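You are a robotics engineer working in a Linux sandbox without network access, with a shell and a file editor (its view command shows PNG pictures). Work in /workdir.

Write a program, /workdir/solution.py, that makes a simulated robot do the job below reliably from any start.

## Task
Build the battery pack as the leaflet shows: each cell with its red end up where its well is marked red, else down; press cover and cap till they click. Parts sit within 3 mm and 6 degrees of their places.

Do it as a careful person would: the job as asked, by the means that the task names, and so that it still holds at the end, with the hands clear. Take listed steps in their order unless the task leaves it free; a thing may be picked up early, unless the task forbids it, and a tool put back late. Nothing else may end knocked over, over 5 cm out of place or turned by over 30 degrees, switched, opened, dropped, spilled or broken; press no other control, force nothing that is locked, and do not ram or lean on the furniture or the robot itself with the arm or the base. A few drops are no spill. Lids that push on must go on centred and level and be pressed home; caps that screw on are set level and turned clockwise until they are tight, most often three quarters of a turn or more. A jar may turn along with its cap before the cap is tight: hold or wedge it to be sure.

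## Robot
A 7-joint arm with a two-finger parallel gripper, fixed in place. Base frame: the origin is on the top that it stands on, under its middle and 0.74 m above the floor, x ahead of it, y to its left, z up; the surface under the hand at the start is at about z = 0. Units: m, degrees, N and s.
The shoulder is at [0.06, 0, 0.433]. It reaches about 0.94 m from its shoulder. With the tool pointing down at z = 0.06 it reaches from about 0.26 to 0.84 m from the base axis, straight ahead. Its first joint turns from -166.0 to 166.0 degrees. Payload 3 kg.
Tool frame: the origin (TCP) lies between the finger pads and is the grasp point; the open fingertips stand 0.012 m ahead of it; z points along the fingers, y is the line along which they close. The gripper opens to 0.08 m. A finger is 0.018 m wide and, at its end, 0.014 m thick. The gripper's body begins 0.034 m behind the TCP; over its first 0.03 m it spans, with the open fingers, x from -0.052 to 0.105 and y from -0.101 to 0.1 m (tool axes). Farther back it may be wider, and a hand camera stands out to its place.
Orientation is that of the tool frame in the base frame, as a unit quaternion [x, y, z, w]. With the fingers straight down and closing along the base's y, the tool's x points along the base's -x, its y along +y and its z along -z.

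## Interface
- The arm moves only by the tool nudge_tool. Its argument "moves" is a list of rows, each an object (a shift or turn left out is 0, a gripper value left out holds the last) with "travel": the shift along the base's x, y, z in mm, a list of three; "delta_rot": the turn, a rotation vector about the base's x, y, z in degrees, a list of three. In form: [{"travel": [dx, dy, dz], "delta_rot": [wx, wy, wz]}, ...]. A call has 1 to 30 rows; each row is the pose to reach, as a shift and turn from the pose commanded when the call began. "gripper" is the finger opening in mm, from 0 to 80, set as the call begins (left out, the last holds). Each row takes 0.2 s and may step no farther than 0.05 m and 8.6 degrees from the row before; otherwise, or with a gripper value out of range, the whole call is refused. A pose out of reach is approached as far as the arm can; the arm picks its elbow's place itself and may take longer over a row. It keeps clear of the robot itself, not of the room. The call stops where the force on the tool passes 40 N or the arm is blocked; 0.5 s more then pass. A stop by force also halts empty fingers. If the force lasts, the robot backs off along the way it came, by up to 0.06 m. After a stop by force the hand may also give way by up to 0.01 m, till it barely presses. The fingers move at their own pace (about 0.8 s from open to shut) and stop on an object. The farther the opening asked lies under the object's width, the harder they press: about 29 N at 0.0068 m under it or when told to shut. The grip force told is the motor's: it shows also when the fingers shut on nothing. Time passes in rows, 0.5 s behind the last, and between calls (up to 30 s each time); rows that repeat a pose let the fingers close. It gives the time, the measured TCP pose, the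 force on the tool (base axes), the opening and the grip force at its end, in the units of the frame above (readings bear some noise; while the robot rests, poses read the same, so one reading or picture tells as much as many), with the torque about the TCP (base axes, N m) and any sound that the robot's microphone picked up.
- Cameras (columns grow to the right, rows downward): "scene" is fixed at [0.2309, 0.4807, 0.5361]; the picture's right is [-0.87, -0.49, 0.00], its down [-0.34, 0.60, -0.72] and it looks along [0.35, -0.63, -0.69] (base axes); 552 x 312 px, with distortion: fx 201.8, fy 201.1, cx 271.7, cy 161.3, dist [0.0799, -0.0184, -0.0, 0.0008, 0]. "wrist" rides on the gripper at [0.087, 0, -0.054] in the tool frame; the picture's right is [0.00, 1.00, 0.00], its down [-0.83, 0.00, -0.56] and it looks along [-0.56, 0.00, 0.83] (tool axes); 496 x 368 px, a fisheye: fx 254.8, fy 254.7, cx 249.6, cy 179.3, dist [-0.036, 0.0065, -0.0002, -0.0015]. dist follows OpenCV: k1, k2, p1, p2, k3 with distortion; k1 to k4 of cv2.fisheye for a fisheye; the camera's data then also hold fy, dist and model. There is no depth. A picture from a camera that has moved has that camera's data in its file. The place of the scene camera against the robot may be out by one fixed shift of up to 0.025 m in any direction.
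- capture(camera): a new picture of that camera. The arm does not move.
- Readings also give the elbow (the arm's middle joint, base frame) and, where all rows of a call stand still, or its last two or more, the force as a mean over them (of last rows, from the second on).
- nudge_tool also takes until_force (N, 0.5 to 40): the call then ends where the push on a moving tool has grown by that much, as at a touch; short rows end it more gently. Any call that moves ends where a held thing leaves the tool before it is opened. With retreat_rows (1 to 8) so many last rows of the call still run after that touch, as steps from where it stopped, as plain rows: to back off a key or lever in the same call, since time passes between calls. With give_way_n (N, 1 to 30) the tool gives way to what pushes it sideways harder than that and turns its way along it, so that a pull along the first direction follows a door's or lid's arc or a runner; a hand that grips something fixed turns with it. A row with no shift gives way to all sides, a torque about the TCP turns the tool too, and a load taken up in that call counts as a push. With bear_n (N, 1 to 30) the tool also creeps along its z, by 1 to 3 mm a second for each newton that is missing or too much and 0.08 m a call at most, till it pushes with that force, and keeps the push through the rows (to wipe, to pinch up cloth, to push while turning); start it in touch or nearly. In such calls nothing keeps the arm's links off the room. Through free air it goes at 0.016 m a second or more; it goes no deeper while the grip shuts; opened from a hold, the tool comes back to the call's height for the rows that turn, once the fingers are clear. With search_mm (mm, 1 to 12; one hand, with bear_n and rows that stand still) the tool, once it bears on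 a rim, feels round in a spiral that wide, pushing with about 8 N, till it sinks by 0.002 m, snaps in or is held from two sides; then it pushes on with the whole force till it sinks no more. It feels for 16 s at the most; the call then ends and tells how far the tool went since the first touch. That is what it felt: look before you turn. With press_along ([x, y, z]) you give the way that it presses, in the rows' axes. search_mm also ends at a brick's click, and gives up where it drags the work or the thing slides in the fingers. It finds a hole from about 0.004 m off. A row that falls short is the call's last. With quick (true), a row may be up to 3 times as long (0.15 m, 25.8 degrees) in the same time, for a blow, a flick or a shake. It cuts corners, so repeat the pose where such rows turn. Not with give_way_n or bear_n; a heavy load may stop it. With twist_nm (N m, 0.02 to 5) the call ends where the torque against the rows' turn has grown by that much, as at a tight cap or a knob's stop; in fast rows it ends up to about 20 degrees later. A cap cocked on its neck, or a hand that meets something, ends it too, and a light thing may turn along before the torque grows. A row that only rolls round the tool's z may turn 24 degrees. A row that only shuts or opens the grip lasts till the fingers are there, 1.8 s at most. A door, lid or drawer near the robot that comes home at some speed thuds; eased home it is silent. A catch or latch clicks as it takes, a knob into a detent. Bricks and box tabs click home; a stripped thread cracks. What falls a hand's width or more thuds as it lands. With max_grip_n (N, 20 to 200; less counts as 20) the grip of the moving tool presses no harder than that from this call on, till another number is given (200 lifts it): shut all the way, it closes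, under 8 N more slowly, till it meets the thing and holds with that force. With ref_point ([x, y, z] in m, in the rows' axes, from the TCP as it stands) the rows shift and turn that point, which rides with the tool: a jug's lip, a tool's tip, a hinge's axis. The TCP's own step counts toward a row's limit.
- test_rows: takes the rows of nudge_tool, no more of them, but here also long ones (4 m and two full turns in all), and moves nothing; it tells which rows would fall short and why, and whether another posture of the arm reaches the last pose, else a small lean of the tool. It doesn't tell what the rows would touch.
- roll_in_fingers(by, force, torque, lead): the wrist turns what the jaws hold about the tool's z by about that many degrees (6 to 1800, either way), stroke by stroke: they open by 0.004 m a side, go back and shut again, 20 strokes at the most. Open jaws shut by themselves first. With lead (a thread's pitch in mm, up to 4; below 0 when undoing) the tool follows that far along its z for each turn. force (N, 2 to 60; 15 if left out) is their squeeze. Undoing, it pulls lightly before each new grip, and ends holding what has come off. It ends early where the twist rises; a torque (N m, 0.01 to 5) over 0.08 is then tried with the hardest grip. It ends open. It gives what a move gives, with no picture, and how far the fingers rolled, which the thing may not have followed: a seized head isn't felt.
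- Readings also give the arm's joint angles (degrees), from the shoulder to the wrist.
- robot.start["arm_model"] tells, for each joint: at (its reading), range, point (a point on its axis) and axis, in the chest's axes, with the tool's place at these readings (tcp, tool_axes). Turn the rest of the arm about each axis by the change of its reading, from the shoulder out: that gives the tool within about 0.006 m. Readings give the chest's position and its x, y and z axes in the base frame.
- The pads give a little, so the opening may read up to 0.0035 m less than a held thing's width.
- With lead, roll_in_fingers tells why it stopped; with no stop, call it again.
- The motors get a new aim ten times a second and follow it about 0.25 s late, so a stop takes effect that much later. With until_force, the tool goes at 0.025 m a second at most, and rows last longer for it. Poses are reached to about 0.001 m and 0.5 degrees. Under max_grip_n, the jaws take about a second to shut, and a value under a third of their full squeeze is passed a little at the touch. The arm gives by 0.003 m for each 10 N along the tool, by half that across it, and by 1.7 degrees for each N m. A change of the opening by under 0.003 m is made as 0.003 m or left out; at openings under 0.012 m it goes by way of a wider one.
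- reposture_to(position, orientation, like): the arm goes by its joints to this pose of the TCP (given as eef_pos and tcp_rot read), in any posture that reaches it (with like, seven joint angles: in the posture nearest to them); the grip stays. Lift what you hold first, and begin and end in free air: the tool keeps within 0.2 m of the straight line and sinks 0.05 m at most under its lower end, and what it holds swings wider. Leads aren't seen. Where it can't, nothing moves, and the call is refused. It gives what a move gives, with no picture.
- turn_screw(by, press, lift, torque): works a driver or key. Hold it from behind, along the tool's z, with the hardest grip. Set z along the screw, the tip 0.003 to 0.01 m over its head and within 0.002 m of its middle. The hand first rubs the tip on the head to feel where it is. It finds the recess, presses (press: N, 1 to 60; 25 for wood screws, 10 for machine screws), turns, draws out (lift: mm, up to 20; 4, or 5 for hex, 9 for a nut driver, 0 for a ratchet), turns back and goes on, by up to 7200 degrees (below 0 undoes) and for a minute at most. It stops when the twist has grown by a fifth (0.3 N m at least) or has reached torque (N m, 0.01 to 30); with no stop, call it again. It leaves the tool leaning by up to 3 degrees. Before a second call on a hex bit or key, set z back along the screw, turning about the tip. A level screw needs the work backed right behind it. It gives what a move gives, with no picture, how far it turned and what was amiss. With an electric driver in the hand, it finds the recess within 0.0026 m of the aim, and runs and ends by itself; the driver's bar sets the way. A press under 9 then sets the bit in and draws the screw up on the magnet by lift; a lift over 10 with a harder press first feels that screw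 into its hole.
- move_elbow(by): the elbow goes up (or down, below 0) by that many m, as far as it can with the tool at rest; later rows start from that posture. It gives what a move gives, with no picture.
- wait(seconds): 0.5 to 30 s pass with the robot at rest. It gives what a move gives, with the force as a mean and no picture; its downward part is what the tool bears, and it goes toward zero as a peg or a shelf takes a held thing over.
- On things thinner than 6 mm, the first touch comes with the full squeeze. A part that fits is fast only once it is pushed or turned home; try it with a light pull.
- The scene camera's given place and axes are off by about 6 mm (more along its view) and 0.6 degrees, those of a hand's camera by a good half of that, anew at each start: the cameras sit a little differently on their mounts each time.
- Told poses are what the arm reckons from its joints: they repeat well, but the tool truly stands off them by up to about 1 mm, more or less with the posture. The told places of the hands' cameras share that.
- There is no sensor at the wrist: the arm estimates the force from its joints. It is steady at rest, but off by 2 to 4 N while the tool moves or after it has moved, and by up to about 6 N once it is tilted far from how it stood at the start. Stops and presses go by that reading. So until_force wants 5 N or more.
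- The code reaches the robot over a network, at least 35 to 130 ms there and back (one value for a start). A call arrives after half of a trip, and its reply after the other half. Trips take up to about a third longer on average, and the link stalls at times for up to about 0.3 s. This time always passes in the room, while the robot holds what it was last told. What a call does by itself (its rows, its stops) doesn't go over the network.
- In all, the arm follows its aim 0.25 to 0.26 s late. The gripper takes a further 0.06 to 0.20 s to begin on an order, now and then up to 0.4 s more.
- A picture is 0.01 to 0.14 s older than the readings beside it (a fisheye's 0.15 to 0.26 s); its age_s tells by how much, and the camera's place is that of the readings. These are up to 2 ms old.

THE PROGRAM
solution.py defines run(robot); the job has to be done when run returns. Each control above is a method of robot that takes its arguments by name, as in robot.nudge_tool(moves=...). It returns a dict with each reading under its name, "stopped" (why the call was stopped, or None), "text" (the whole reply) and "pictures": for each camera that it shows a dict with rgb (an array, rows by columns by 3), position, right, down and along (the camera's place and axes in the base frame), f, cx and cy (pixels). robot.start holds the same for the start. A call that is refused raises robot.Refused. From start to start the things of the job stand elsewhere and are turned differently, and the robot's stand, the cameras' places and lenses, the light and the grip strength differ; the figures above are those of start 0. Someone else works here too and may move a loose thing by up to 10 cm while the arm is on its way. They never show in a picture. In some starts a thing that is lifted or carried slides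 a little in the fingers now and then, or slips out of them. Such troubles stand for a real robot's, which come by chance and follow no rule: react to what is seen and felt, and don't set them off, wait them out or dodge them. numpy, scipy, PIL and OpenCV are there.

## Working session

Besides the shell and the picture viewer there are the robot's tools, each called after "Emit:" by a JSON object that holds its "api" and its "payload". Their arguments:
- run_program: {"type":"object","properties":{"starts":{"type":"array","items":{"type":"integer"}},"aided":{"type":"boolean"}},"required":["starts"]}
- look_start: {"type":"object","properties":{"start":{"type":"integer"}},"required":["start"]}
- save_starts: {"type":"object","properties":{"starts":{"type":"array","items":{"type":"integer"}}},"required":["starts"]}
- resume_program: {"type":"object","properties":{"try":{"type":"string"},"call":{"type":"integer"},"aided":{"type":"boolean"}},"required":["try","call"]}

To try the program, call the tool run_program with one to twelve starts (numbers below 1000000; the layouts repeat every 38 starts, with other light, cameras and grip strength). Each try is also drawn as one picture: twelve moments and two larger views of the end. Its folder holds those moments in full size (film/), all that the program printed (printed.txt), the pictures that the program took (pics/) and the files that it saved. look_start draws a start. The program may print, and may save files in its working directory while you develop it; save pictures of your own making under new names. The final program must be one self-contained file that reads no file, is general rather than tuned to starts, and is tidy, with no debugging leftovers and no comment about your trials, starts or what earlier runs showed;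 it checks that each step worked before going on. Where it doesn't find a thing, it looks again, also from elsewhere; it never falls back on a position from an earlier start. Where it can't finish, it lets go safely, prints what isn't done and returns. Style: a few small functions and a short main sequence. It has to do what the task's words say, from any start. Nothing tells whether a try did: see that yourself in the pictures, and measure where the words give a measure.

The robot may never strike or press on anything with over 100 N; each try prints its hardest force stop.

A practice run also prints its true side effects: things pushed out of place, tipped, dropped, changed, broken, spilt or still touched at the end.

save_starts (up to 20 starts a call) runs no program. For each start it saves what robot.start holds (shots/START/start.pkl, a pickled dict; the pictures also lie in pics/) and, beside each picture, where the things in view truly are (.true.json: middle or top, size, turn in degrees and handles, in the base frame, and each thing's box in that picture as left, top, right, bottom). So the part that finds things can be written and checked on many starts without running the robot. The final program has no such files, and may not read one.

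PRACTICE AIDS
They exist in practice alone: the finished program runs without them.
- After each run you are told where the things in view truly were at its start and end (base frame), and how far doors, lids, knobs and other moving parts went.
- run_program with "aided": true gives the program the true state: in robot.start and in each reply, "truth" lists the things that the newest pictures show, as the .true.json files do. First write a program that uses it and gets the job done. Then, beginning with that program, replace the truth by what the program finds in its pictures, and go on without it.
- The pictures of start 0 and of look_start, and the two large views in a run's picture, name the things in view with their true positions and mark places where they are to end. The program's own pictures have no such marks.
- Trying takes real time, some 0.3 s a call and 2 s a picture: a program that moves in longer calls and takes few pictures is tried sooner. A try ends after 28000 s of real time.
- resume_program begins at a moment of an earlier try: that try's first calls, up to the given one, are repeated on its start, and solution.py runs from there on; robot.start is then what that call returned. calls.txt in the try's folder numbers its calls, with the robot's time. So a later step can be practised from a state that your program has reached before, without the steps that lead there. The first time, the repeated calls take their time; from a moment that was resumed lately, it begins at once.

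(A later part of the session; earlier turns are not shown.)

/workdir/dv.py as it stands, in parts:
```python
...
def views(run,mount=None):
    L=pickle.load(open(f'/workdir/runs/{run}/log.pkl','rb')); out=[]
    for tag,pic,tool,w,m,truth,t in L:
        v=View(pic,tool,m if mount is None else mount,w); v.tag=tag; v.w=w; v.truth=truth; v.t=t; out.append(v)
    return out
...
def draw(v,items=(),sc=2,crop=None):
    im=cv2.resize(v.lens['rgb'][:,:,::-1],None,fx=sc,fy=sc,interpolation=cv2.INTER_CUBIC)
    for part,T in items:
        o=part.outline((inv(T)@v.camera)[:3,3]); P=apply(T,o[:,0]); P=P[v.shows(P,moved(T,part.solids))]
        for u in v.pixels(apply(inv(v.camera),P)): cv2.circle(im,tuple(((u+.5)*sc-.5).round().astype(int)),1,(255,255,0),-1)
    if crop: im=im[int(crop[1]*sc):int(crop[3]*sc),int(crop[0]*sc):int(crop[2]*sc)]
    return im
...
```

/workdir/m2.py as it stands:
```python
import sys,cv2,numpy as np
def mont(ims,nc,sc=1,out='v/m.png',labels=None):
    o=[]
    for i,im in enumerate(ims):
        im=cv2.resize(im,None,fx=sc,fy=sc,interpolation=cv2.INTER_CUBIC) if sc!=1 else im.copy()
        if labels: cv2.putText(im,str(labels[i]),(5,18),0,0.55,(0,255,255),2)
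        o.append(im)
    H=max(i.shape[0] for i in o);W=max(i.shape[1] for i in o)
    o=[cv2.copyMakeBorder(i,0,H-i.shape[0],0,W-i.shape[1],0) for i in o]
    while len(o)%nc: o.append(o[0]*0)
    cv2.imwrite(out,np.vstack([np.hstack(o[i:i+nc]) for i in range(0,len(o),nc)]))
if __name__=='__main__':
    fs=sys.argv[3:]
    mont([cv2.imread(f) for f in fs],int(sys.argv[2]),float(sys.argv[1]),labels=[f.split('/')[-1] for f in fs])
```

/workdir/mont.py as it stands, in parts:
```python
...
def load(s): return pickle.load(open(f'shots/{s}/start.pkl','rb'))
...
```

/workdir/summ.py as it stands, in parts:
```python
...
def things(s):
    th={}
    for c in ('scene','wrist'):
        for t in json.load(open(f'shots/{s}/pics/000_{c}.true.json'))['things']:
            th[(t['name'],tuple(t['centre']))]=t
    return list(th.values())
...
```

```bash
cd /workdir; cat src/f_job.py; cat t20.py; cat summ.py | head -40; grep -n "def truths" -A14 t13.py
```

```text
# ---------------------------------------------------------------- the job

BODY_POINTS = lattice(BODY, 0.012)


def strain(tool, opening, solids):
    """How much a tool pose is to be avoided: for want of room, for its lean, or for the wrist's twist."""
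    solids = [(middle, half) for middle, half in solids if apart(middle, tool) < 0.16 + norm(half)]
    body, tips = (gap(apply(tool, points), solids) for points in (BODY_POINTS, lattice(fingers(opening), 0.004)))
    twist, pitch = polar(tool)[3:5]
    return (4 * max(0, 1 - body / 0.012) ** 2 + 4 * max(0, 1 - tips / 0.0025) ** 2
            + abs(pitch) / (20 * DEG) + 0.2 * abs(twist) + (twist / (140 * DEG)) ** 16)


def plan_grasp(arm, bench, part, T, seat):
    """Chooses how to take a part. Gives the tool's pose in the part's frame, the width and the part's turn on its seat."""
    turns = [pose(yaw=yaw) for yaw in np.linspace(0, 2 * np.pi, part.turns or 12, endpoint=False)]
    solids, plans = bench.obstacles(but=T), []
    for (x, z, yaw, width), lean in itertools.product(part.grips, (0, 15, -15, 30, 45)):
        grasp, width = pose(x * MM, 0, z * MM, yaw * DEG, lean * DEG) @ DOWN, width * MM
        costs = [strain(raised(seat, part.drop) @ turn @ grasp, width + 0.004, solids) for turn in turns]
        for turn in turns:
            tool = T @ turn @ grasp
            cost = min(costs) + strain(tool, width + 0.016, solids) + 0.1 * abs(polar(tool)[3] - polar(arm.aim)[3])
            cost += 2 * (part is SPACER and yaw == 90)
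            cost += 6 * hidden(apply(T, lattice(part.solids, 1)), (raised(tool, 0.02) @ arm.mount)[:3, 3], PLINTH).mean()
            plans.append((cost, turn @ grasp, width, turns[np.argmin(costs)] @ inv(turn)))
    for cost, grasp, width, turn in sorted(plans, key=lambda plan: plan[0]):
        pick, put = T @ grasp, seat @ turn @ grasp
        if arm.reaches(raised(pick, 0.1), pick, raised(pick, 0.1), raised(put, 0.08), put):
            note("  plan", part.name, fmt(T)[:4], "grasp", fmt(grasp @ DOWN), "cost", cost, "twists", np.round([polar(pick)[3] / DEG, polar(put)[3] / DEG]))  #D
            return grasp, width, turn
    raise Setback(f"the {part.name} is out of reach")


def pick(arm, bench, part, seat):
    """Finds a part and takes it. Gives its pose in the tool's frame, and its turn on its seat."""
    T = bench.case
    for _ in range(8):
        T = bench.find(part, T)
        grasp, width, turn = plan_grasp(arm, bench, part, T, seat)
        above = raised(T @ grasp, 0.08)
        if apart(above, arm.aim) > 0.015 or not np.allclose(above[:3, :3], arm.aim[:3, :3], atol=0.2):
            bench.cross(above, gripper=min(80, width / MM + 18))
            bench.observe([arm.look()], T, 0.16)
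            continue
        arm.move(raised(T @ grasp, 0.022), until_force=10)
        view = arm.look()
        seen, match = bench.measure(part, T, [view], (5, 3, 2, 2))
        note("  near", fmt(seen)[:4], match)  #D
        if match < 0.4 or apart(seen, T) > 0.004:
            arm.move(raised(above, 0.02))
            bench.observe([arm.look()], T, 0.16)
            continue
        arm.move(seen @ grasp, until_force=8)
        arm.grip(0)
        if abs(arm.opening - width) > 0.004:
            raise Setback(f"the {part.name} was not gripped")
        seen, match = bench.measure(part, seen, [arm.look()], (4, 3, 2, 2))
        note("  gripped", fmt(inv(grasp) @ inv(seen) @ arm.pose), match)  #D
        bench.loose = [thing for thing in bench.loose if thing[1] is not T]
        return inv(arm.pose) @ seen, turn
    raise Setback(f"the {part.name} could not be approached")


def in_hand(part, held, view, others):
    """Where the held part is now: it can slide and turn between the pads."""
    def slid(x):
        return pose(x[0], x[3], x[1], 0, x[2]) @ held

    (_, before), (x, after) = (
        adjust(part, [view], lambda x, view: inv(view.camera) @ view.tool @ slid(x), leeway, spans, others)
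        for leeway, spans in (([2e-5, 2e-5, 5e-4, 5e-4], (2, 2)), ([0.01, 0.01, 0.2, 5e-4], (16, 12, 8, 6, 4, 3, 2, 2))))
    note("  in hand", np.round(x / [MM, MM, DEG, MM], 1), before, after, "SLID" if after > before + 0.15 else "")  #D
    if max(before, after) < 0.35:
        raise Setback(f"the {part.name} is not where it was gripped")
    return slid(x) if after > before + 0.15 else held


def enter(arm, bench, part, held, seat):
    """Feels for the way in by light touches, each where it is likeliest after the misses so far.

    Gives whether the part went in, and its pose in the tool's frame."""
    spots = np.mgrid[-3:3.1:0.25, -3:3.1:0.25].reshape(2, -1).T * MM
    odds = np.exp(-(norm(spots, axis=1) / (1.2 * MM)) ** 2)
    for _ in range(10):
        goal = pose(*spots[odds.argmax()], part.entry) @ seat @ inv(held)
        arm.home_in(raised(goal, 0.0025))
        sank = arm.attempt(raised(goal, -0.005), until_force=6) or arm.pose[2, 3] < goal[2, 3] - 0.003
        note("  peck", spots[odds.argmax()] / MM, ((arm.pose @ held - seat)[:3, 3] / MM).round(1), sank)  #D
        if sank and part.turns:
            held = in_hand(part, held, arm.look(), solids_of(bench.pack))
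        if sank and norm((arm.pose @ held)[:2, 2]) < 2 * DEG:
            return True, held
        odds *= 1 - 0.9 * np.exp(-(norm(spots - (arm.pose @ held - seat)[:2, 3], axis=1) / (0.8 * MM)) ** 4)
        if sank:
            arm.move(raised(arm.aim, 0.012))
    return False, held


def insert(arm, bench, part, held, guide, offset):
    """Carries the held part over the pack and lowers it onto its seat. Gives the seat."""
    seat = dict(bench.pack)[guide] @ offset
    for _ in range(3):
        bench.cross(seat @ inv(held), moved(held, part.solids))
        view = arm.look()
        held = in_hand(part, held, view, solids_of(bench.pack))
        seat = bench.track(guide, view, moved(view.tool @ held, part.solids)) @ offset
        arm.move(raised(seat @ inv(held), part.entry + 0.007), until_force=10)
        entered, held = enter(arm, bench, part, held, seat)
        if entered:
            arm.attempt(raised(arm.aim, (seat @ inv(held) - arm.aim)[2, 3] + part.drop - MM), until_force=6)
            note("  lowered", fmt(inv(seat) @ arm.pose @ held))  #D
            return seat
    raise Setback(f"the {part.name} did not go in")


def press(arm, part, clicks):
    """Pushes straight down until a catch has clicked."""
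    for force in (12, 20, 30, 30):
        if arm.clicks == clicks:
            arm.attempt(*[arm.aim] * 8, bear_n=force, press_along=[0, 0, -1])
    if arm.clicks == clicks:
        raise Setback(f"the {part.name} did not click")


def install(arm, bench, part, guide, offset):
    """Puts a part in its place, which lies at an offset from a part already in the pack."""
    note("==", part.name, fmt(offset)[:3])  #D
    held, turn = pick(arm, bench, part, dict(bench.pack)[guide] @ offset)
    clicks = arm.clicks
    seat = insert(arm, bench, part, held, guide, offset @ turn) @ inv(turn)
    if part in (COVER, CAP):
        press(arm, part, clicks)
    arm.grip(arm.opening + 0.008)
    arm.move(raised(arm.aim, 0.05))
    view = arm.look()
    T, match = fit(part, seat, [view], FREE if part.turns else LEVEL, others=solids_of(bench.pack))
    note("  seated", fmt(inv(seat) @ T), match)  #D
    corners = lattice(part.solids, 1)
    if match < 0.35 or norm(apply(T, corners) - apply(seat, corners), axis=1).max() > 0.003:
        raise Setback(f"the {part.name} is not in its place")
    bench.pack.append((part, pose(*T[:2, 3], seat[2, 3], numbers(T)[3])))
    bench.track(guide, view)


def run(robot):
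    arm = Arm(robot)
    bench = Bench(arm)
    steps = [(SPACER, CASE, pose(z=FLOOR))]
    steps += [(RED_CELL, SPACER, pose(x * MM, y * MM)) for x, y in bench.red_wells]
    steps += [(WHITE_CELL, SPACER, pose(x * MM, y * MM)) for x, y in WELLS if (x, y) not in bench.red_wells]
    steps += [(BOARD, SPACER, pose(z=CELL_HEIGHT)), (COVER, SPACER, pose(z=RIM - FLOOR)), (CAP, COVER, pose(0.026, 0, 0.0605))]
    for step in steps:
        install(arm, bench, *step)
    arm.move(raised(arm.aim, 0.06))
    print("The battery pack is built.")
exec(open('dv.py').read()); QUIET=True
import re,glob
P={p.name:p for p in SUPPLY}
def truthT(v,name): return [t for t in v.truth if t['name']==name]
TN={'spacer':'cell spacer','red-up cell':'battery cell','white-up cell':'battery cell','link board':'link board','cover':'battery cover','cap':'terminal cap'}
ims=[];lab=[]
for s in sys.argv[1:]:
    run='018_start'+s; V=views(run); b=Bench.__new__(Bench); b.loose=[]; b.fixed=[]; ev=[]
    txt=open(f'runs/{run}/notes.txt').read()
    n=eval(re.search(r'calib \[.*?\] (\[.*?\])',txt).group(1)); b.case=pose(*np.array(n[:3])*MM,n[3]*DEG); b.pack=[(CASE,b.case),(SPACER,raised(b.case,FLOOR))]
    i0=int(re.search(r'\[(\d+)\] calib',txt).group(1)); mount=V[-1].camera; M=inv(V[-1].tool)@V[-1].camera
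    for v in V: v.camera=v.tool@M
    for m in re.finditer(r'\[(\d+)\] DROP (.*?) \d+ \d+ (\[.*?\])',txt):
        i=int(m.group(1)); part=P[m.group(2)]; spot=pose(*np.array(eval(m.group(3)))*MM); vs=V[i:i+3]
        if len(vs)<3 or vs[2].tag!='dropview': continue
        prev=[t['middle'] for v in V[:i] for t in (v.truth or []) if t['name']==TN[part.name]]
        new={tuple(np.round(np.array(t['middle'])*1e3)) for v in vs for t in v.truth if t['name']==TN[part.name] and min(norm(np.subtract(t['middle'],p)) for p in prev)>.004}
        t0=time.time(); b.loose=[]; b.observe(vs,spot,.2); before=list(b.loose); SUP=dict(SUPPLY)
        for k in SUPPLY: SUPPLY[k]=sum(kind is k for kind,_ in b.pack+b.loose)+(4 if k is part and not part.turns else k is part)
        nt=note; note=lambda *a: None
        out=[]; note=lambda *a: out.append(a)
        b.search(vs,spot,.2); SUPPLY.update(SUP)
        print(s,i,part.name,'TRUE',[[int(x) for x in p] for p in new],'%.0fs'%(time.time()-t0))
        for a in out:
            if a[1]==part.name:
                n=a[2]; T=pose(*np.array(n[:3])*MM,*np.array(n[3:])*DEG); mid=apply(T,lattice(part.solids,1)); mid=(mid.max(0)+mid.min(0))/2/MM
                allt=[np.array(t['middle'])*1e3 for v in vs for t in v.truth if t['name']==TN[part.name]]
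                d=min([norm(mid-p) for p in allt]+[999]); dn=min([norm(mid-p) for p in new]+[999])
                if dn<8 or d>5: print('     ','HIT' if dn<8 else 'FALSE',mid.round(),'tilt',round(tilt(T)/DEG),'match %.2f'%a[3],'err %.1f'%d)
        note=lambda *a: None
import json,pickle,sys,numpy as np
def things(s):
    th={}
    for c in ('scene','wrist'):
        for t in json.load(open(f'shots/{s}/pics/000_{c}.true.json'))['things']:
            th[(t['name'],tuple(t['centre']))]=t
    return list(th.values())
if __name__=='__main__':
  names=set()
  for s in range(38):
    th=things(s)
    names|={t['name'] for t in th}
    def f(n):
        return ' '.join('(%.2f,%.2f,%d)'%(t['centre'][0],t['centre'][1],t['yaw']) for t in th if t['name']==n)
    c=[t for t in th if t['name']=='battery cell']
    r=[np.hypot(*t['centre'][:2]) for t in th if 'leaf' not in t['name']]
    print(s,'case',f('battery case'),'lf',f('battery pack leaflet'),'n',len(c),'red',sum(t['tilt']==0 for t in c),'loose',sum(t['centre'][2]<.025 for t in c),'loosewhite',sum(t['centre'][2]<.025 and t['tilt']!=0 for t in c),'r %.2f-%.2f'%(min(r),max(r)), 'cov r',['%.2f'%np.hypot(*t['centre'][:2]) for t in th if 'cover' in t['name']], {t['tilt'] for t in th})
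  print(names)
3:def truths(V):
4-    o={}
5-    for v in V:
6-        tr=v.truth
7-        for t in ([t for c in tr.values() for t in (c['things'] if isinstance(c,dict) else c)] if isinstance(tr,dict) else tr or []): o[(t['name'],tuple(t['centre']))]=t
8-    r=[]
9-    for t in o.values():
10-        p=KIND.get(t['name']) or ((RED_CELL if t['tilt']==0 else WHITE_CELL) if t['name']=='battery cell' else None)
11-        if p: r.append((p,pose(*t['centre'][:2],t['foot_top_z'][0],t['yaw']*DEG)))
12-    return r
13-if __name__=='__main__':
14-  for run in sys.argv[1:]:
15-    V=views(run); print(run,[v.tag for v in V]); print(open(f'runs/{run}/notes.txt').read())
16-    class A: mount=V[0].camera*0+inv(V[0].tool)@V[0].camera
17-    tr=truths(V); S=[v for v in V if v.tag=='survey']; C=[v for v in V if v.tag=='circle']
```

```bash
cd /workdir; cat dv.py; python - <<'E'
exec(open('dv.py').read())
V=views('018_start12')
print([t for t in V[-1].truth][:3]); print({t['name'] for v in V for t in v.truth or []})
E
cat src/x_drop.py; cat show.py
```

```text
import sys,pickle,time
QUIET=False
for f in ('a_geom','b_parts','c_vision','d_arm','e_bench'): exec(open(f'/workdir/src/{f}.py').read())
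from m2 import mont
def fmt(T,k=1): n=numbers(T); return np.r_[n[:3]/MM,n[3:]/DEG].round(k).tolist()
NOM=np.eye(4); NOM[:3,:3]=Rotation.from_matrix(np.array([[0,1,0],[-0.8264,0,-0.5631],[-0.5631,0,0.8264]]).T).as_matrix(); NOM[:3,3]=.087,0,-.054
def views(run,mount=None):
    L=pickle.load(open(f'/workdir/runs/{run}/log.pkl','rb')); out=[]
    for tag,pic,tool,w,m,truth,t in L:
        v=View(pic,tool,m if mount is None else mount,w); v.tag=tag; v.w=w; v.truth=truth; v.t=t; out.append(v)
    return out
def startview(s):
    d=pickle.load(open(f'/workdir/shots/{s}/start.pkl','rb')); T=pose(*d['eef_pos']); T[:3,:3]=Rotation.from_quat(d['tcp_rot']).as_matrix()
    return View(d['pictures']['wrist'],T,NOM,.08)
def draw(v,items=(),sc=2,crop=None):
    im=cv2.resize(v.lens['rgb'][:,:,::-1],None,fx=sc,fy=sc,interpolation=cv2.INTER_CUBIC)
    for part,T in items:
        o=part.outline((inv(T)@v.camera)[:3,3]); P=apply(T,o[:,0]); P=P[v.shows(P,moved(T,part.solids))]
        for u in v.pixels(apply(inv(v.camera),P)): cv2.circle(im,tuple(((u+.5)*sc-.5).round().astype(int)),1,(255,255,0),-1)
    if crop: im=im[int(crop[1]*sc):int(crop[3]*sc),int(crop[0]*sc):int(crop[2]*sc)]
    return im
def note(*a): QUIET or print(*['%.2f'%v if isinstance(v,(float,np.floating)) else v for v in a])
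[{'name': 'cell spacer', 'centre': [0.46, 0.2, 0.04], 'size': [0.11, 0.058, 0.051], 'yaw': -179.0, 'tilt': 0, 'foot_top_z': [0.014, 0.065]}, {'name': 'battery cell', 'centre': [0.355, 0.114, 0.039], 'size': [0.022, 0.022, 0.043], 'yaw': 145.0, 'tilt': 0, 'foot_top_z': [0.017, 0.06]}, {'name': 'battery cell', 'centre': [0.42, 0.186, 0.036], 'size': [0.022, 0.022, 0.043], 'yaw': 152.0, 'tilt': 180, 'foot_top_z': [0.014, 0.057]}]
{'upper drill shell', 'cell stand', 'cell spacer', 'battery cell', 'link board', 'terminal cap', 'battery case', 'battery cover', 'battery pack leaflet'}
def run(robot):
    import random
    arm = Arm(robot)
    bench = Bench(arm)
    rng = random.Random(int(arm.pose[0, 3] * 1e4))
    steps = [(SPACER, CASE, pose(z=FLOOR))]
    cells = [(RED_CELL if w in bench.red_wells else WHITE_CELL, SPACER, pose(w[0] * MM, w[1] * MM)) for w in WELLS]
    rng.shuffle(cells)
    steps += cells + [(BOARD, SPACER, pose(z=CELL_HEIGHT)), (COVER, SPACER, pose(z=RIM - FLOOR)), (CAP, SPACER, pose(0.026, 0, 0.078))]
    for part, guide, offset in steps:
        try:
            if part is SPACER or (not part.turns and rng.random() < 0.3):
                install(arm, bench, part, guide, offset); continue
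            seat = dict(bench.pack)[guide] @ offset
            held, turn = pick(arm, bench, part, seat)
            goal = seat @ turn @ inv(held)
            height = max(0.087 + arm.aim[2, 3], goal[2, 3] + 0.07)
            way = arm.path(crossing(arm.aim, goal, height))
            k = rng.randrange(1, len(way) + 1)
            arm.attempt(*way[:k])
            arm.state = robot.nudge_tool(moves=arm.rows([arm.aim] * 3), gripper=80)
            note('DROP', part.name, k, len(way), fmt(arm.pose)[:3])
            reach, bearing = polar(arm.pose)[:2]
            for twist in (-110, 0, 110):
                arm.travel(from_polar(max(reach, 0.36), bearing, 0.16, twist * DEG), 0.16)
                dropview(arm)
        except Setback as e:
            note('SETBACK', e); arm.aim = arm.pose; arm.attempt(arm.aim, gripper=80); arm.attempt(at_least(arm.aim, 0.18))
def dropview(arm): return arm.look()
from dv import *
run=sys.argv[1]; V=views(run); idx=[int(a) for a in sys.argv[4:]]
mont([draw(V[i-1],[],float(sys.argv[3])) for i in idx],int(sys.argv[2]),labels=[f'{i} {V[i-1].tag}' for i in idx])
```

```bash
cd /workdir; python - <<'E'
from summ import *
import collections
c=collections.Counter()
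for s in range(38):
    th=things(s)
    for t in th:
        c[t['name']]+=1
        if t['name'] not in ('cell stand', 'cell spacer', 'battery cell', 'link board', 'terminal cap', 'battery case', 'battery cover', 'battery pack leaflet'):
            case=[u for u in th if u['name']=='battery case'][0]
            print(s,t['name'],t['centre'],t['size'],t['yaw'],'dist case %.2f'%np.hypot(*(np.array(t['centre'])-case['centre'])[:2]), 'nearest %.2f'%min(np.hypot(*(np.array(t['centre'])-u['centre'])[:2]) for u in th if u is not t and 'leaf' not in u['name']))
print(c)
E
sed -i "s/t\['middle'\]/t['centre']/g" t20.py; grep -c DROP runs/018*/notes.txt
```

```text
34 upper drill shell [0.759, -0.377, 0.015] [0.138, 0.197, 0.029] -45.0 dist case 0.39 nearest 0.14
Counter({'battery cell': 304, 'cell stand': 54, 'cell spacer': 38, 'link board': 38, 'battery cover': 38, 'terminal cap': 38, 'battery case': 33, 'battery pack leaflet': 20, 'upper drill shell': 1})
runs/018_start12/notes.txt:6
runs/018_start14/notes.txt:7
runs/018_start15/notes.txt:9
runs/018_start16/notes.txt:6
runs/018_start17/notes.txt:8
runs/018_start19/notes.txt:9
```

```bash
cd /workdir; python - <<'E'
import glob,pickle,numpy as np
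K=('cell stand', 'cell spacer', 'battery cell', 'link board', 'terminal cap', 'battery case', 'battery cover', 'battery pack leaflet')
seen=set()
for f in sorted(glob.glob('runs/*/log.pkl')):
    s=f.split('start')[1].split('/')[0]
    if s in seen: continue
    try: L=pickle.load(open(f,'rb'))
    except Exception: continue
    th={}
    for e in L[:12]:
        tr=e[5] if len(e)>5 else None
        if isinstance(tr,list):
            for t in tr:
                if isinstance(t,dict) and 'centre' in t: th[(t['name'],tuple(t['centre']))]=t
    if not th: continue
    seen.add(s)
    th=list(th.values())
    case=[u for u in th if u['name']=='battery case']
    o=[t for t in th if t['name'] not in K]
    print(f, len(th), [(t['name'],t['centre'],t['size'],'case %.2f'%np.hypot(*(np.array(t['centre'])-case[0]['centre'])[:2]),'nearest %.2f'%min(np.hypot(*(np.array(t['centre'])-u['centre'])[:2]) for u in th if u is not t and 'leaf' not in u['name'])) for t in o])
E
```

```text
runs/006_start1/log.pkl 18 [('upper drill shell', [0.853, 0.22, 0.015], [0.138, 0.197, 0.029], 'case 0.39', 'nearest 0.16')]
runs/008_start13/log.pkl 17 [('upper drill shell', [0.653, -0.412, 0.015], [0.138, 0.197, 0.029], 'case 0.39', 'nearest 0.20')]
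runs/008_start15/log.pkl 17 [('upper drill shell', [0.803, 0.27, 0.015], [0.138, 0.197, 0.029], 'case 0.39', 'nearest 0.18')]
runs/008_start5/log.pkl 17 [('upper drill shell', [0.753, 0.27, 0.015], [0.138, 0.197, 0.029], 'case 0.39', 'nearest 0.22')]
runs/008_start7/log.pkl 17 [('upper drill shell', [0.048, -0.335, 0.015], [0.138, 0.197, 0.029], 'case 0.39', 'nearest 0.12')]
runs/009_start0/log.pkl 17 [('upper drill shell', [0.803, 0.27, 0.015], [0.138, 0.197, 0.029], 'case 0.39', 'nearest 0.15')]
runs/010_start4/log.pkl 17 [('upper drill shell', [0.853, 0.17, 0.015], [0.138, 0.197, 0.029], 'case 0.39', 'nearest 0.15')]
runs/011_start2/log.pkl 17 [('upper drill shell', [0.853, 0.22, 0.015], [0.138, 0.197, 0.029], 'case 0.39', 'nearest 0.14')]
runs/011_start3/log.pkl 17 [('upper drill shell', [0.221, -0.753, 0.015], [0.138, 0.197, 0.029], 'case 0.39', 'nearest 0.22')]
runs/013_start10/log.pkl 17 [('upper drill shell', [0.853, 0.27, 0.015], [0.138, 0.197, 0.029], 'case 0.39', 'nearest 0.18')]
runs/013_start11/log.pkl 18 [('upper drill shell', [0.853, 0.27, 0.015], [0.138, 0.197, 0.029], 'case 0.39', 'nearest 0.12')]
runs/013_start6/log.pkl 17 [('upper drill shell', [0.853, 0.221, 0.015], [0.138, 0.197, 0.029], 'case 0.39', 'nearest 0.17')]
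runs/013_start8/log.pkl 18 [('upper drill shell', [0.447, 0.759, 0.015], [0.138, 0.197, 0.029], 'case 0.39', 'nearest 0.17')]
runs/013_start9/log.pkl 17 [('upper drill shell', [0.803, 0.22, 0.015], [0.138, 0.197, 0.029], 'case 0.39', 'nearest 0.14')]
runs/018_start12/log.pkl 17 [('upper drill shell', [0.853, 0.22, 0.015], [0.138, 0.197, 0.029], 'case 0.39', 'nearest 0.12')]
runs/018_start14/log.pkl 17 [('upper drill shell', [0.803, 0.271, 0.015], [0.138, 0.197, 0.029], 'case 0.39', 'nearest 0.18')]
runs/018_start16/log.pkl 17 [('upper drill shell', [0.853, 0.27, 0.015], [0.138, 0.197, 0.029], 'case 0.39', 'nearest 0.13')]
runs/018_start17/log.pkl 17 [('upper drill shell', [0.724, -0.483, 0.015], [0.138, 0.197, 0.029], 'case 0.39', 'nearest 0.21')]
runs/018_start19/log.pkl 17 [('upper drill shell', [0.447, 0.759, 0.015], [0.138, 0.197, 0.029], 'case 0.39', 'nearest 0.16')]
```

```bash
cd /workdir; (python t20.py 12 14 15 > v/t20a.txt 2>&1 &) ; timeout 550 python t20.py 16 17 19 > v/t20b.txt 2>&1; sleep 5; cat v/t20a.txt v/t20b.txt
```

```text
12 31 white-up cell TRUE [[427, 60, 11]] 7s
      HIT [427.  60.  11.] tilt 91 match 0.66 err 0.6
12 37 white-up cell TRUE [[584, 77, 28]] 7s
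      HIT [584.  77.  28.] tilt 89 match 0.68 err 0.6
12 43 red-up cell TRUE [[639, 223, 22]] 8s
      HIT [639. 223.  22.] tilt 0 match 0.92 err 0.7
      FALSE [656.  91.  10.] tilt 106 match 0.55 err 75.5
12 55 cover TRUE [[500, 77, 36]] 6s
      HIT [499.  78.  36.] tilt 0 match 0.84 err 1.0
12 61 cap TRUE [[505, 404, 9]] 5s
      FALSE [492.  98.  36.] tilt 8 match 0.61 err 307.4
14 23 white-up cell TRUE [] 7s
      FALSE [444. 257.  26.] tilt 80 match 0.88 err 51.6
14 34 red-up cell TRUE [[448, 236, 36]] 8s
      HIT [450. 238.  36.] tilt 0 match 0.84 err 2.6
14 45 red-up cell TRUE [[710, 127, 11]] 6s
      HIT [710. 127.  11.] tilt 91 match 0.75 err 0.4
14 51 white-up cell TRUE [[518, 210, 11]] 8s
      HIT [518. 210.  12.] tilt 92 match 0.60 err 0.6
      FALSE [388. 267.  42.] tilt 85 match 0.51 err 32.9
14 62 link board TRUE [[410, 249, 80]] 7s
      HIT [410. 249.  80.] tilt 0 match 0.79 err 0.5
14 68 cover TRUE [[468, 355, 30]] 6s
14 74 cap TRUE [[462, 346, 26]] 4s
15 19 red-up cell TRUE [] 8s
15 25 red-up cell TRUE [[479, 316, 22]] 7s
      HIT [479. 316.  22.] tilt 0 match 0.83 err 0.7
15 31 red-up cell TRUE [[474, 159, 22]] 7s
      HIT [474. 159.  22.] tilt 0 match 0.88 err 0.5
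      FALSE [357. 303.  44.] tilt 10 match 0.55 err 43.9
15 38 red-up cell TRUE [[235, 255, 39]] 8s
      HIT [236. 256.  39.] tilt 0 match 0.82 err 0.7
15 49 white-up cell TRUE [[542, 406, 11]] 8s
      HIT [543. 406.  12.] tilt 89 match 0.68 err 1.3
15 60 white-up cell TRUE [[372, 236, 36]] 8s
      HIT [374. 236.  36.] tilt 0 match 0.82 err 2.6
15 67 link board TRUE [[248, 371, 23]] 7s
      HIT [248. 372.  23.] tilt 0 match 0.85 err 0.9
15 73 cover TRUE [[473, 232, 69]] 6s
16 28 white-up cell TRUE [] 7s
      FALSE [445. 268.  36.] tilt 0 match 0.91 err 5.7
      FALSE [462. 243.  53.] tilt 112 match 0.51 err 23.3
16 44 red-up cell TRUE [[688, 250, 22]] 7s
      HIT [688. 249.  22.] tilt 0 match 0.84 err 0.8
16 50 white-up cell TRUE [[252, 261, 39]] 6s
      FALSE [436. 236.  25.] tilt 87 match 0.87 err 16.0
      FALSE [455. 120.  23.] tilt 55 match 0.67 err 97.5
      HIT [252. 260.  38.] tilt 0 match 0.67 err 1.5
16 61 link board TRUE [[495, 321, 49]] 8s
16 67 cover TRUE [[552, 394, 36]] 6s
      HIT [553. 394.  36.] tilt 0 match 0.63 err 0.7
16 73 cap TRUE [] 5s
17 23 white-up cell TRUE [[519, -284, 11]] 7s
      FALSE [300. -52.  20.] tilt 4 match 0.64 err 19.3
17 34 red-up cell TRUE [[450, -257, 36]] 8s
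      HIT [ 449. -257.   36.] tilt 0 match 0.80 err 0.8
17 40 red-up cell TRUE [[348, -277, 22]] 8s
      HIT [ 348. -278.   22.] tilt 0 match 0.85 err 0.9
17 51 red-up cell TRUE [[418, -170, 66]] 9s
      HIT [ 418. -170.   65.] tilt 0 match 0.85 err 0.7
17 57 red-up cell TRUE [[468, -239, 36]] 8s
      HIT [ 470. -239.   36.] tilt 0 match 0.78 err 1.6
17 63 link board TRUE [[474, -300, 27]] 7s
17 69 cover TRUE [[586, -172, 30]] 6s
17 75 cap TRUE [[422, -98, 8]] 4s
      HIT [422. -98.   8.] tilt 0 match 0.83 err 0.6
      FALSE [598.  56.  27.] tilt 27 match 0.51 err 234.9
19 23 white-up cell TRUE [[297, 521, 11]] 7s
      HIT [297. 520.  12.] tilt 90 match 0.68 err 0.8
19 29 red-up cell TRUE [[317, 393, 11]] 7s
      HIT [316. 393.  11.] tilt 90 match 0.77 err 0.9
19 35 white-up cell TRUE [[271, 407, 11], [286, 518, 11]] 7s
      HIT [271. 408.  11.] tilt 89 match 0.65 err 0.7
      HIT [286. 517.  11.] tilt 89 match 0.64 err 0.7
19 46 red-up cell TRUE [[196, 569, 22]] 8s
      HIT [196. 569.  21.] tilt 0 match 0.81 err 0.6
19 52 white-up cell TRUE [] 6s
      FALSE [185. 522.  50.] tilt 105 match 0.54 err 38.4
      FALSE [173. 442.  51.] tilt 0 match 0.51 err 47.8
19 58 white-up cell TRUE [[203, 504, 36]] 7s
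      HIT [205. 503.  36.] tilt 0 match 0.69 err 2.1
19 65 link board TRUE [[73, 594, 16]] 7s
19 71 cover TRUE [[199, 511, 86]] 5s
19 78 cap TRUE [[-70, 338, 8]] 4s
      HIT [-70. 338.   8.] tilt 0 match 0.79 err 0.7
      FALSE [ 97. 432.  46.] tilt 8 match 0.59 err 194.8
```

```bash
cd /workdir; grep -h "plan " runs/01[23]*/notes.txt | awk '{for(i=1;i<=NF;i++) if($i=="cost") print $(i+1), $0}' | sort -rn | cut -c1-170 | awk 'NR<=12 || NR%25==0'; cat moved.py; python moved.py 013; python moved.py 018 | tail -8; grep -v "  seen" runs/013_start10/notes.txt | cut -c1-200 | sed -n 1,45p
```

```text
15.01 [68]   plan cap [411.0, 143.6, 0.0, 36.1] grasp [0.0, 0.0, 15.0, 90.0, -15.0, 0.0] cost 15.01 twists [-59. -11.]
14.70 [69]   plan cap [411.5, 143.5, 0.0, 35.9] grasp [0.0, 0.0, 15.0, 90.0, -15.0, 0.0] cost 14.70 twists [-59. -11.]
11.53 [44]   plan white-up cell [172.2, -89.9, 5.0, 0.0] grasp [0.0, 0.0, 44.0, 0.0, 45.0, 0.0] cost 11.53 twists [ 6. -9.]
11.28 [45]   plan white-up cell [172.5, -90.1, 5.0, -0.0] grasp [0.0, 0.0, 44.0, 0.0, 45.0, 0.0] cost 11.28 twists [ 6. -9.]
4.40 [34]   plan red-up cell [97.5, -225.0, 0.0, -0.0] grasp [0.0, 0.0, 44.0, -60.0, 15.0, 0.0] cost 4.40 twists [24. 13.]
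4.28 [35]   plan red-up cell [97.1, -225.2, -0.0, -0.0] grasp [0.0, 0.0, 44.0, -60.0, 15.0, 0.0] cost 4.28 twists [24. 13.]
3.91 [39]   plan white-up cell [186.2, -141.7, 5.0, 0.0] grasp [0.0, 0.0, 44.0, -30.0, 30.0, 0.0] cost 3.91 twists [ 27. -62.]
3.87 [40]   plan white-up cell [186.3, -142.1, 5.0, 0.0] grasp [0.0, 0.0, 44.0, -30.0, 30.0, 0.0] cost 3.87 twists [ 27. -62.]
3.77 [10]   plan spacer [230.6, -161.4, -0.0, 91.7] grasp [0.0, 0.0, 45.0, -90.0, -15.0, 0.0] cost 3.77 twists [ -0. -24.]
3.23 [68]   plan cap [242.2, 427.7, 0.0, 127.2] grasp [0.0, 0.0, 15.0, 90.0, 15.0, 0.0] cost 3.23 twists [-105.  -16.]
3.22 [67]   plan cap [242.4, 428.1, -0.0, 126.4] grasp [0.0, 0.0, 15.0, 90.0, 15.0, 0.0] cost 3.22 twists [-104.  -16.]
2.89 [73]   plan cap [611.0, 52.4, 0.0, 60.2] grasp [0.0, 0.0, 15.0, 0.0, 15.0, 0.0] cost 2.89 twists [-10. -15.]
1.97 [50]   plan white-up cell [177.2, 206.5, 5.0, 0.0] grasp [0.0, 0.0, 44.0, 30.0, 15.0, -0.0] cost 1.97 twists [75. 13.]
0.59 [10]   plan spacer [195.2, 372.5, -0.0, 58.9] grasp [0.0, 0.0, 33.0, 0.0, 0.0, 0.0] cost 0.59 twists [56. 85.]
0.46 [21]   plan red-up cell [548.5, -6.1, -0.0, 0.0] grasp [0.0, 0.0, 44.0, 60.0, 0.0, 0.0] cost 0.46 twists [-16. -26.]
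0.41 [26]   plan red-up cell [591.1, 230.7, -0.0, 0.0] grasp [0.0, 0.0, 44.0, 60.0, 0.0, 0.0] cost 0.41 twists [  8. -18.]
0.38 [41]   plan white-up cell [372.9, 126.7, 5.0, 0.0] grasp [0.0, 0.0, 44.0, 60.0, 0.0, 0.0] cost 0.38 twists [  7. -11.]
0.32 [15]   plan red-up cell [460.2, 232.3, 0.0, 0.0] grasp [0.0, 0.0, 44.0, 60.0, 0.0, 0.0] cost 0.32 twists [ 15. -51.]
0.24 [17]   plan red-up cell [263.5, -322.3, 0.0, 0.0] grasp [0.0, 0.0, 44.0, 0.0, 0.0, 0.0] cost 0.24 twists [-13. -50.]
0.18 [35]   plan white-up cell [601.0, 244.3, 5.0, 0.0] grasp [0.0, 0.0, 44.0, 90.0, 0.0, 0.0] cost 0.18 twists [-21.  18.]
0.12 [63]   plan cover [545.1, 403.4, -0.0, -33.6] grasp [26.0, 0.0, 68.0, 90.0, 0.0, 0.0] cost 0.12 twists [26. -8.]
0.04 [51]   plan white-up cell [275.0, 198.5, 5.0, 0.0] grasp [0.0, 0.0, 44.0, 90.0, 0.0, 0.0] cost 0.04 twists [-2. 11.]
import sys,re,glob,numpy as np
for f in sorted(glob.glob(f'runs/{sys.argv[1]}*/notes.txt')):
    first=None; pk=[]; cur=None
    for l in open(f):
        if '] ==' in l: first=None; pk.append(0); cur=l.split('==')[1].split('[')[0].strip()
        if '  peck' in l: pk[-1]+=1
        m=re.search(r'plan (.*?) \[(.*?)\]',l)
        if m:
            p=np.array(eval(m.group(2)))
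            if first is not None and np.linalg.norm(p[:2]-first[:2])>5: print('   MOVED',f,l[:6],cur,first,p)
            first=p
    print(f.split('/')[1],'pecks',pk)
013_start1 pecks [1, 1, 1, 1, 1, 1, 2, 1, 1, 1, 10, 1]
013_start10 pecks [1, 1, 1, 1, 1, 1, 1, 1, 1, 1, 2, 1]
013_start11 pecks [1, 1, 1, 1, 1, 1, 1, 1, 1, 1, 2, 0]
013_start4 pecks [1, 1, 1, 11, 1, 1, 1, 1, 1, 1, 2, 1]
013_start5 pecks [1, 1, 1, 1, 1, 1, 1, 1, 1, 1, 17, 1]
013_start6 pecks [1, 0]
013_start8 pecks [1, 0]
013_start9 pecks [1, 1, 1, 1, 1, 1, 1, 1, 0]
   MOVED runs/018_start19/notes.txt [32]   red-up cell [311.  469.8  -0.    0. ] [357.5 535.    5.    0. ]
   MOVED runs/018_start19/notes.txt [43]   red-up cell [213.2 249.5  -0.    0. ] [195.8 691.9   0.    0. ]
   MOVED runs/018_start19/notes.txt [49]   red-up cell [195.6 691.6  -0.    0. ] [  3.6 365.5   5.    0. ]
   MOVED runs/018_start19/notes.txt [55]   red-up cell [  3.8 365.4   5.    0. ] [ 79.3 358.    5.   -0. ]
   MOVED runs/018_start19/notes.txt [61]   red-up cell [ 79.4 357.6   5.   -0. ] [ 132.1  578.5   -0.  -129.4]
   MOVED runs/018_start19/notes.txt [68]   red-up cell [ 132.7  578.9   -0.  -129.5] [290.1 712.3  -0.  130.6]
   MOVED runs/018_start19/notes.txt [74]   red-up cell [290.2 712.8  -0.  130.6] [-90.8 341.6  -0.   99.7]
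018_start19 pecks [1, 1, 1]
[1] find case [457.7, 251.5, 2.8, 0.2, 0.0, 0.0] 0.50 0.85
[5] find case [456.7, 251.3, 0.9, -0.0, -0.0, -0.0] 0.81 0.61
[9] calib [-2.4, 2.3, 1.5, -0.1, -0.0, 0.0] [460.3, 250.4, 0.0, 0.0, 0.0, 0.0] 0.85
[9] find leaflet [459.3, 476.7, -0.2, -0.2, 0.0, 0.0] 0.85 1.00
[9] == spacer [0.0, 0.0, 14.3]
[9]   plan spacer [337.0, 398.3, 0.0, 83.6] grasp [0.0, 0.0, 33.0, 0.0, 0.0, 0.0] cost 0.35 twists [17. 77.]
[10]   plan spacer [337.0, 398.7, -0.0, 83.5] grasp [0.0, 0.0, 33.0, 0.0, 0.0, 0.0] cost 0.33 twists [17. 77.]
[11]   near [337.2, 398.3, -0.0, 83.6] 0.90
[11]    mv t=62 {'gripper': 0.0} err [-0.1 -0.5  0.3]   F [-0.7, 0.5, 0.1] w 56.80 38.90
[12]   gripped [0.6, -0.1, -0.3, -0.1, 0.1, -0.1] 0.79
[13]   in hand [-0.2  0.1 -0.2 -0. ] 0.80 0.82 
[13]   track case [0.1, 0.1, 0.0, -0.0] 0.87
[13]   peck [0. 0.] [-0.5 -0.6 12.9] True
[14]   in hand [ 0.2 -0.2  0.1 -0.1] 0.82 0.82 
[14]    mv t=72 {'until_force': 6} err [-0.1  0.1  0.9] TOUCH  F [-1.6, -0.1, -0.2] w 56.80 39.30
[14]   lowered [-0.1, 0.0, -0.1, -0.2, 0.0, -0.1]
[15]   seated [0.5, -0.6, 0.2, -0.1, -0.0, 0.0] 0.97
[15]   track case [0.1, -0.4, 0.0, 0.0] 0.62
[15] == red-up cell [-39.0, 13.0, 0.0]
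[15]   plan red-up cell [370.2, 112.2, -0.0, 0.0] grasp [0.0, 0.0, 44.0, 60.0, 0.0, 0.0] cost 0.28 twists [  5. -39.]
[16]   plan red-up cell [370.2, 112.5, -0.0, 0.0] grasp [0.0, 0.0, 44.0, 60.0, 0.0, 0.0] cost 0.15 twists [  5. -39.]
[17]   near [370.5, 113.1, 0.0, 0.0] 0.97
[17]    mv t=88 {'gripper': 0.0} err [-0.4 -0.  -0.1]   F [0.5, 0.0, -0.7] w 21.10 39.00
[18]   gripped [0.5, -0.1, 0.1, -0.0, 0.1, -0.1] 0.88
[19]   in hand [ 0.2 -0.1 -0.1  0. ] 0.81 0.79 
[19]   track spacer [0.0, 0.1, 14.3, -0.1] 0.97
[19]   peck [0. 0.] [ 0.6  0.4 25.3] True
[19]    mv t=98 {'until_force': 6} err [0.9 0.2 0.9] TOUCH  F [0.6, -0.5, -0.1] w 21.10 38.80
[19]   lowered [0.5, -0.7, -0.1, 0.3, 0.1, -0.1]
[20]   seated [1.1, -0.7, -0.0, -0.0, 0.0, -0.0] 0.88
[20]   track spacer [0.8, -0.6, 14.3, -0.0] 0.92
[20] == red-up cell [-13.0, -13.0, 0.0]
[20]   plan red-up cell [284.3, 296.2, 0.0, 0.0] grasp [0.0, 0.0, 44.0, 120.0, 0.0, 0.0] cost 0.47 twists [-22. -14.]
[21]   plan red-up cell [283.6, 296.5, -0.0, 0.0] grasp [0.0, 0.0, 44.0, 120.0, 0.0, 0.0] cost 0.44 twists [-22. -14.]
[22]   near [283.5, 296.9, 0.0, -0.0] 0.97
[22]    mv t=112 {'gripper': 0.0} err [-1.   0.5 -0.4]   F [0.3, -0.6, -0.1] w 21.10 38.80
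[23]   gripped [-0.5, -0.1, 0.4, 0.1, -0.1, -0.1] 0.86
[24]   in hand [ 1.7 -1.4  2.2  0. ] 0.80 0.69 
[24]   track spacer [1.1, -0.5, 14.3, -0.0] 0.95
[24]   peck [0. 0.] [ 0.7  0.3 25.7] True
[24]    mv t=121 {'until_force': 6} err [0.7 0.1 0.6] TOUCH  F [-0.2, -0.7, -0.4] w 21.10 39.50
[24]   lowered [0.4, 0.4, -0.4, -0.2, 0.3, -0.1]
[25]   seated [0.7, -0.9, -0.0, -0.0, 0.0, -0.0] 0.91
[25]   track spacer [1.2, -1.3, 14.3, 0.0] 0.86
[25] == red-up cell [13.0, 13.0, 0.0]
```

```bash
cd /workdir; python - <<'E'
from dv import *
A=views('018_start17'); B=views('018_start16'); C=views('018_start14')
mont([draw(v,[],1.3) for v in (A[23],A[24],A[25],B[50],B[51],C[24])],3)
E
```

```text
(no output)
```

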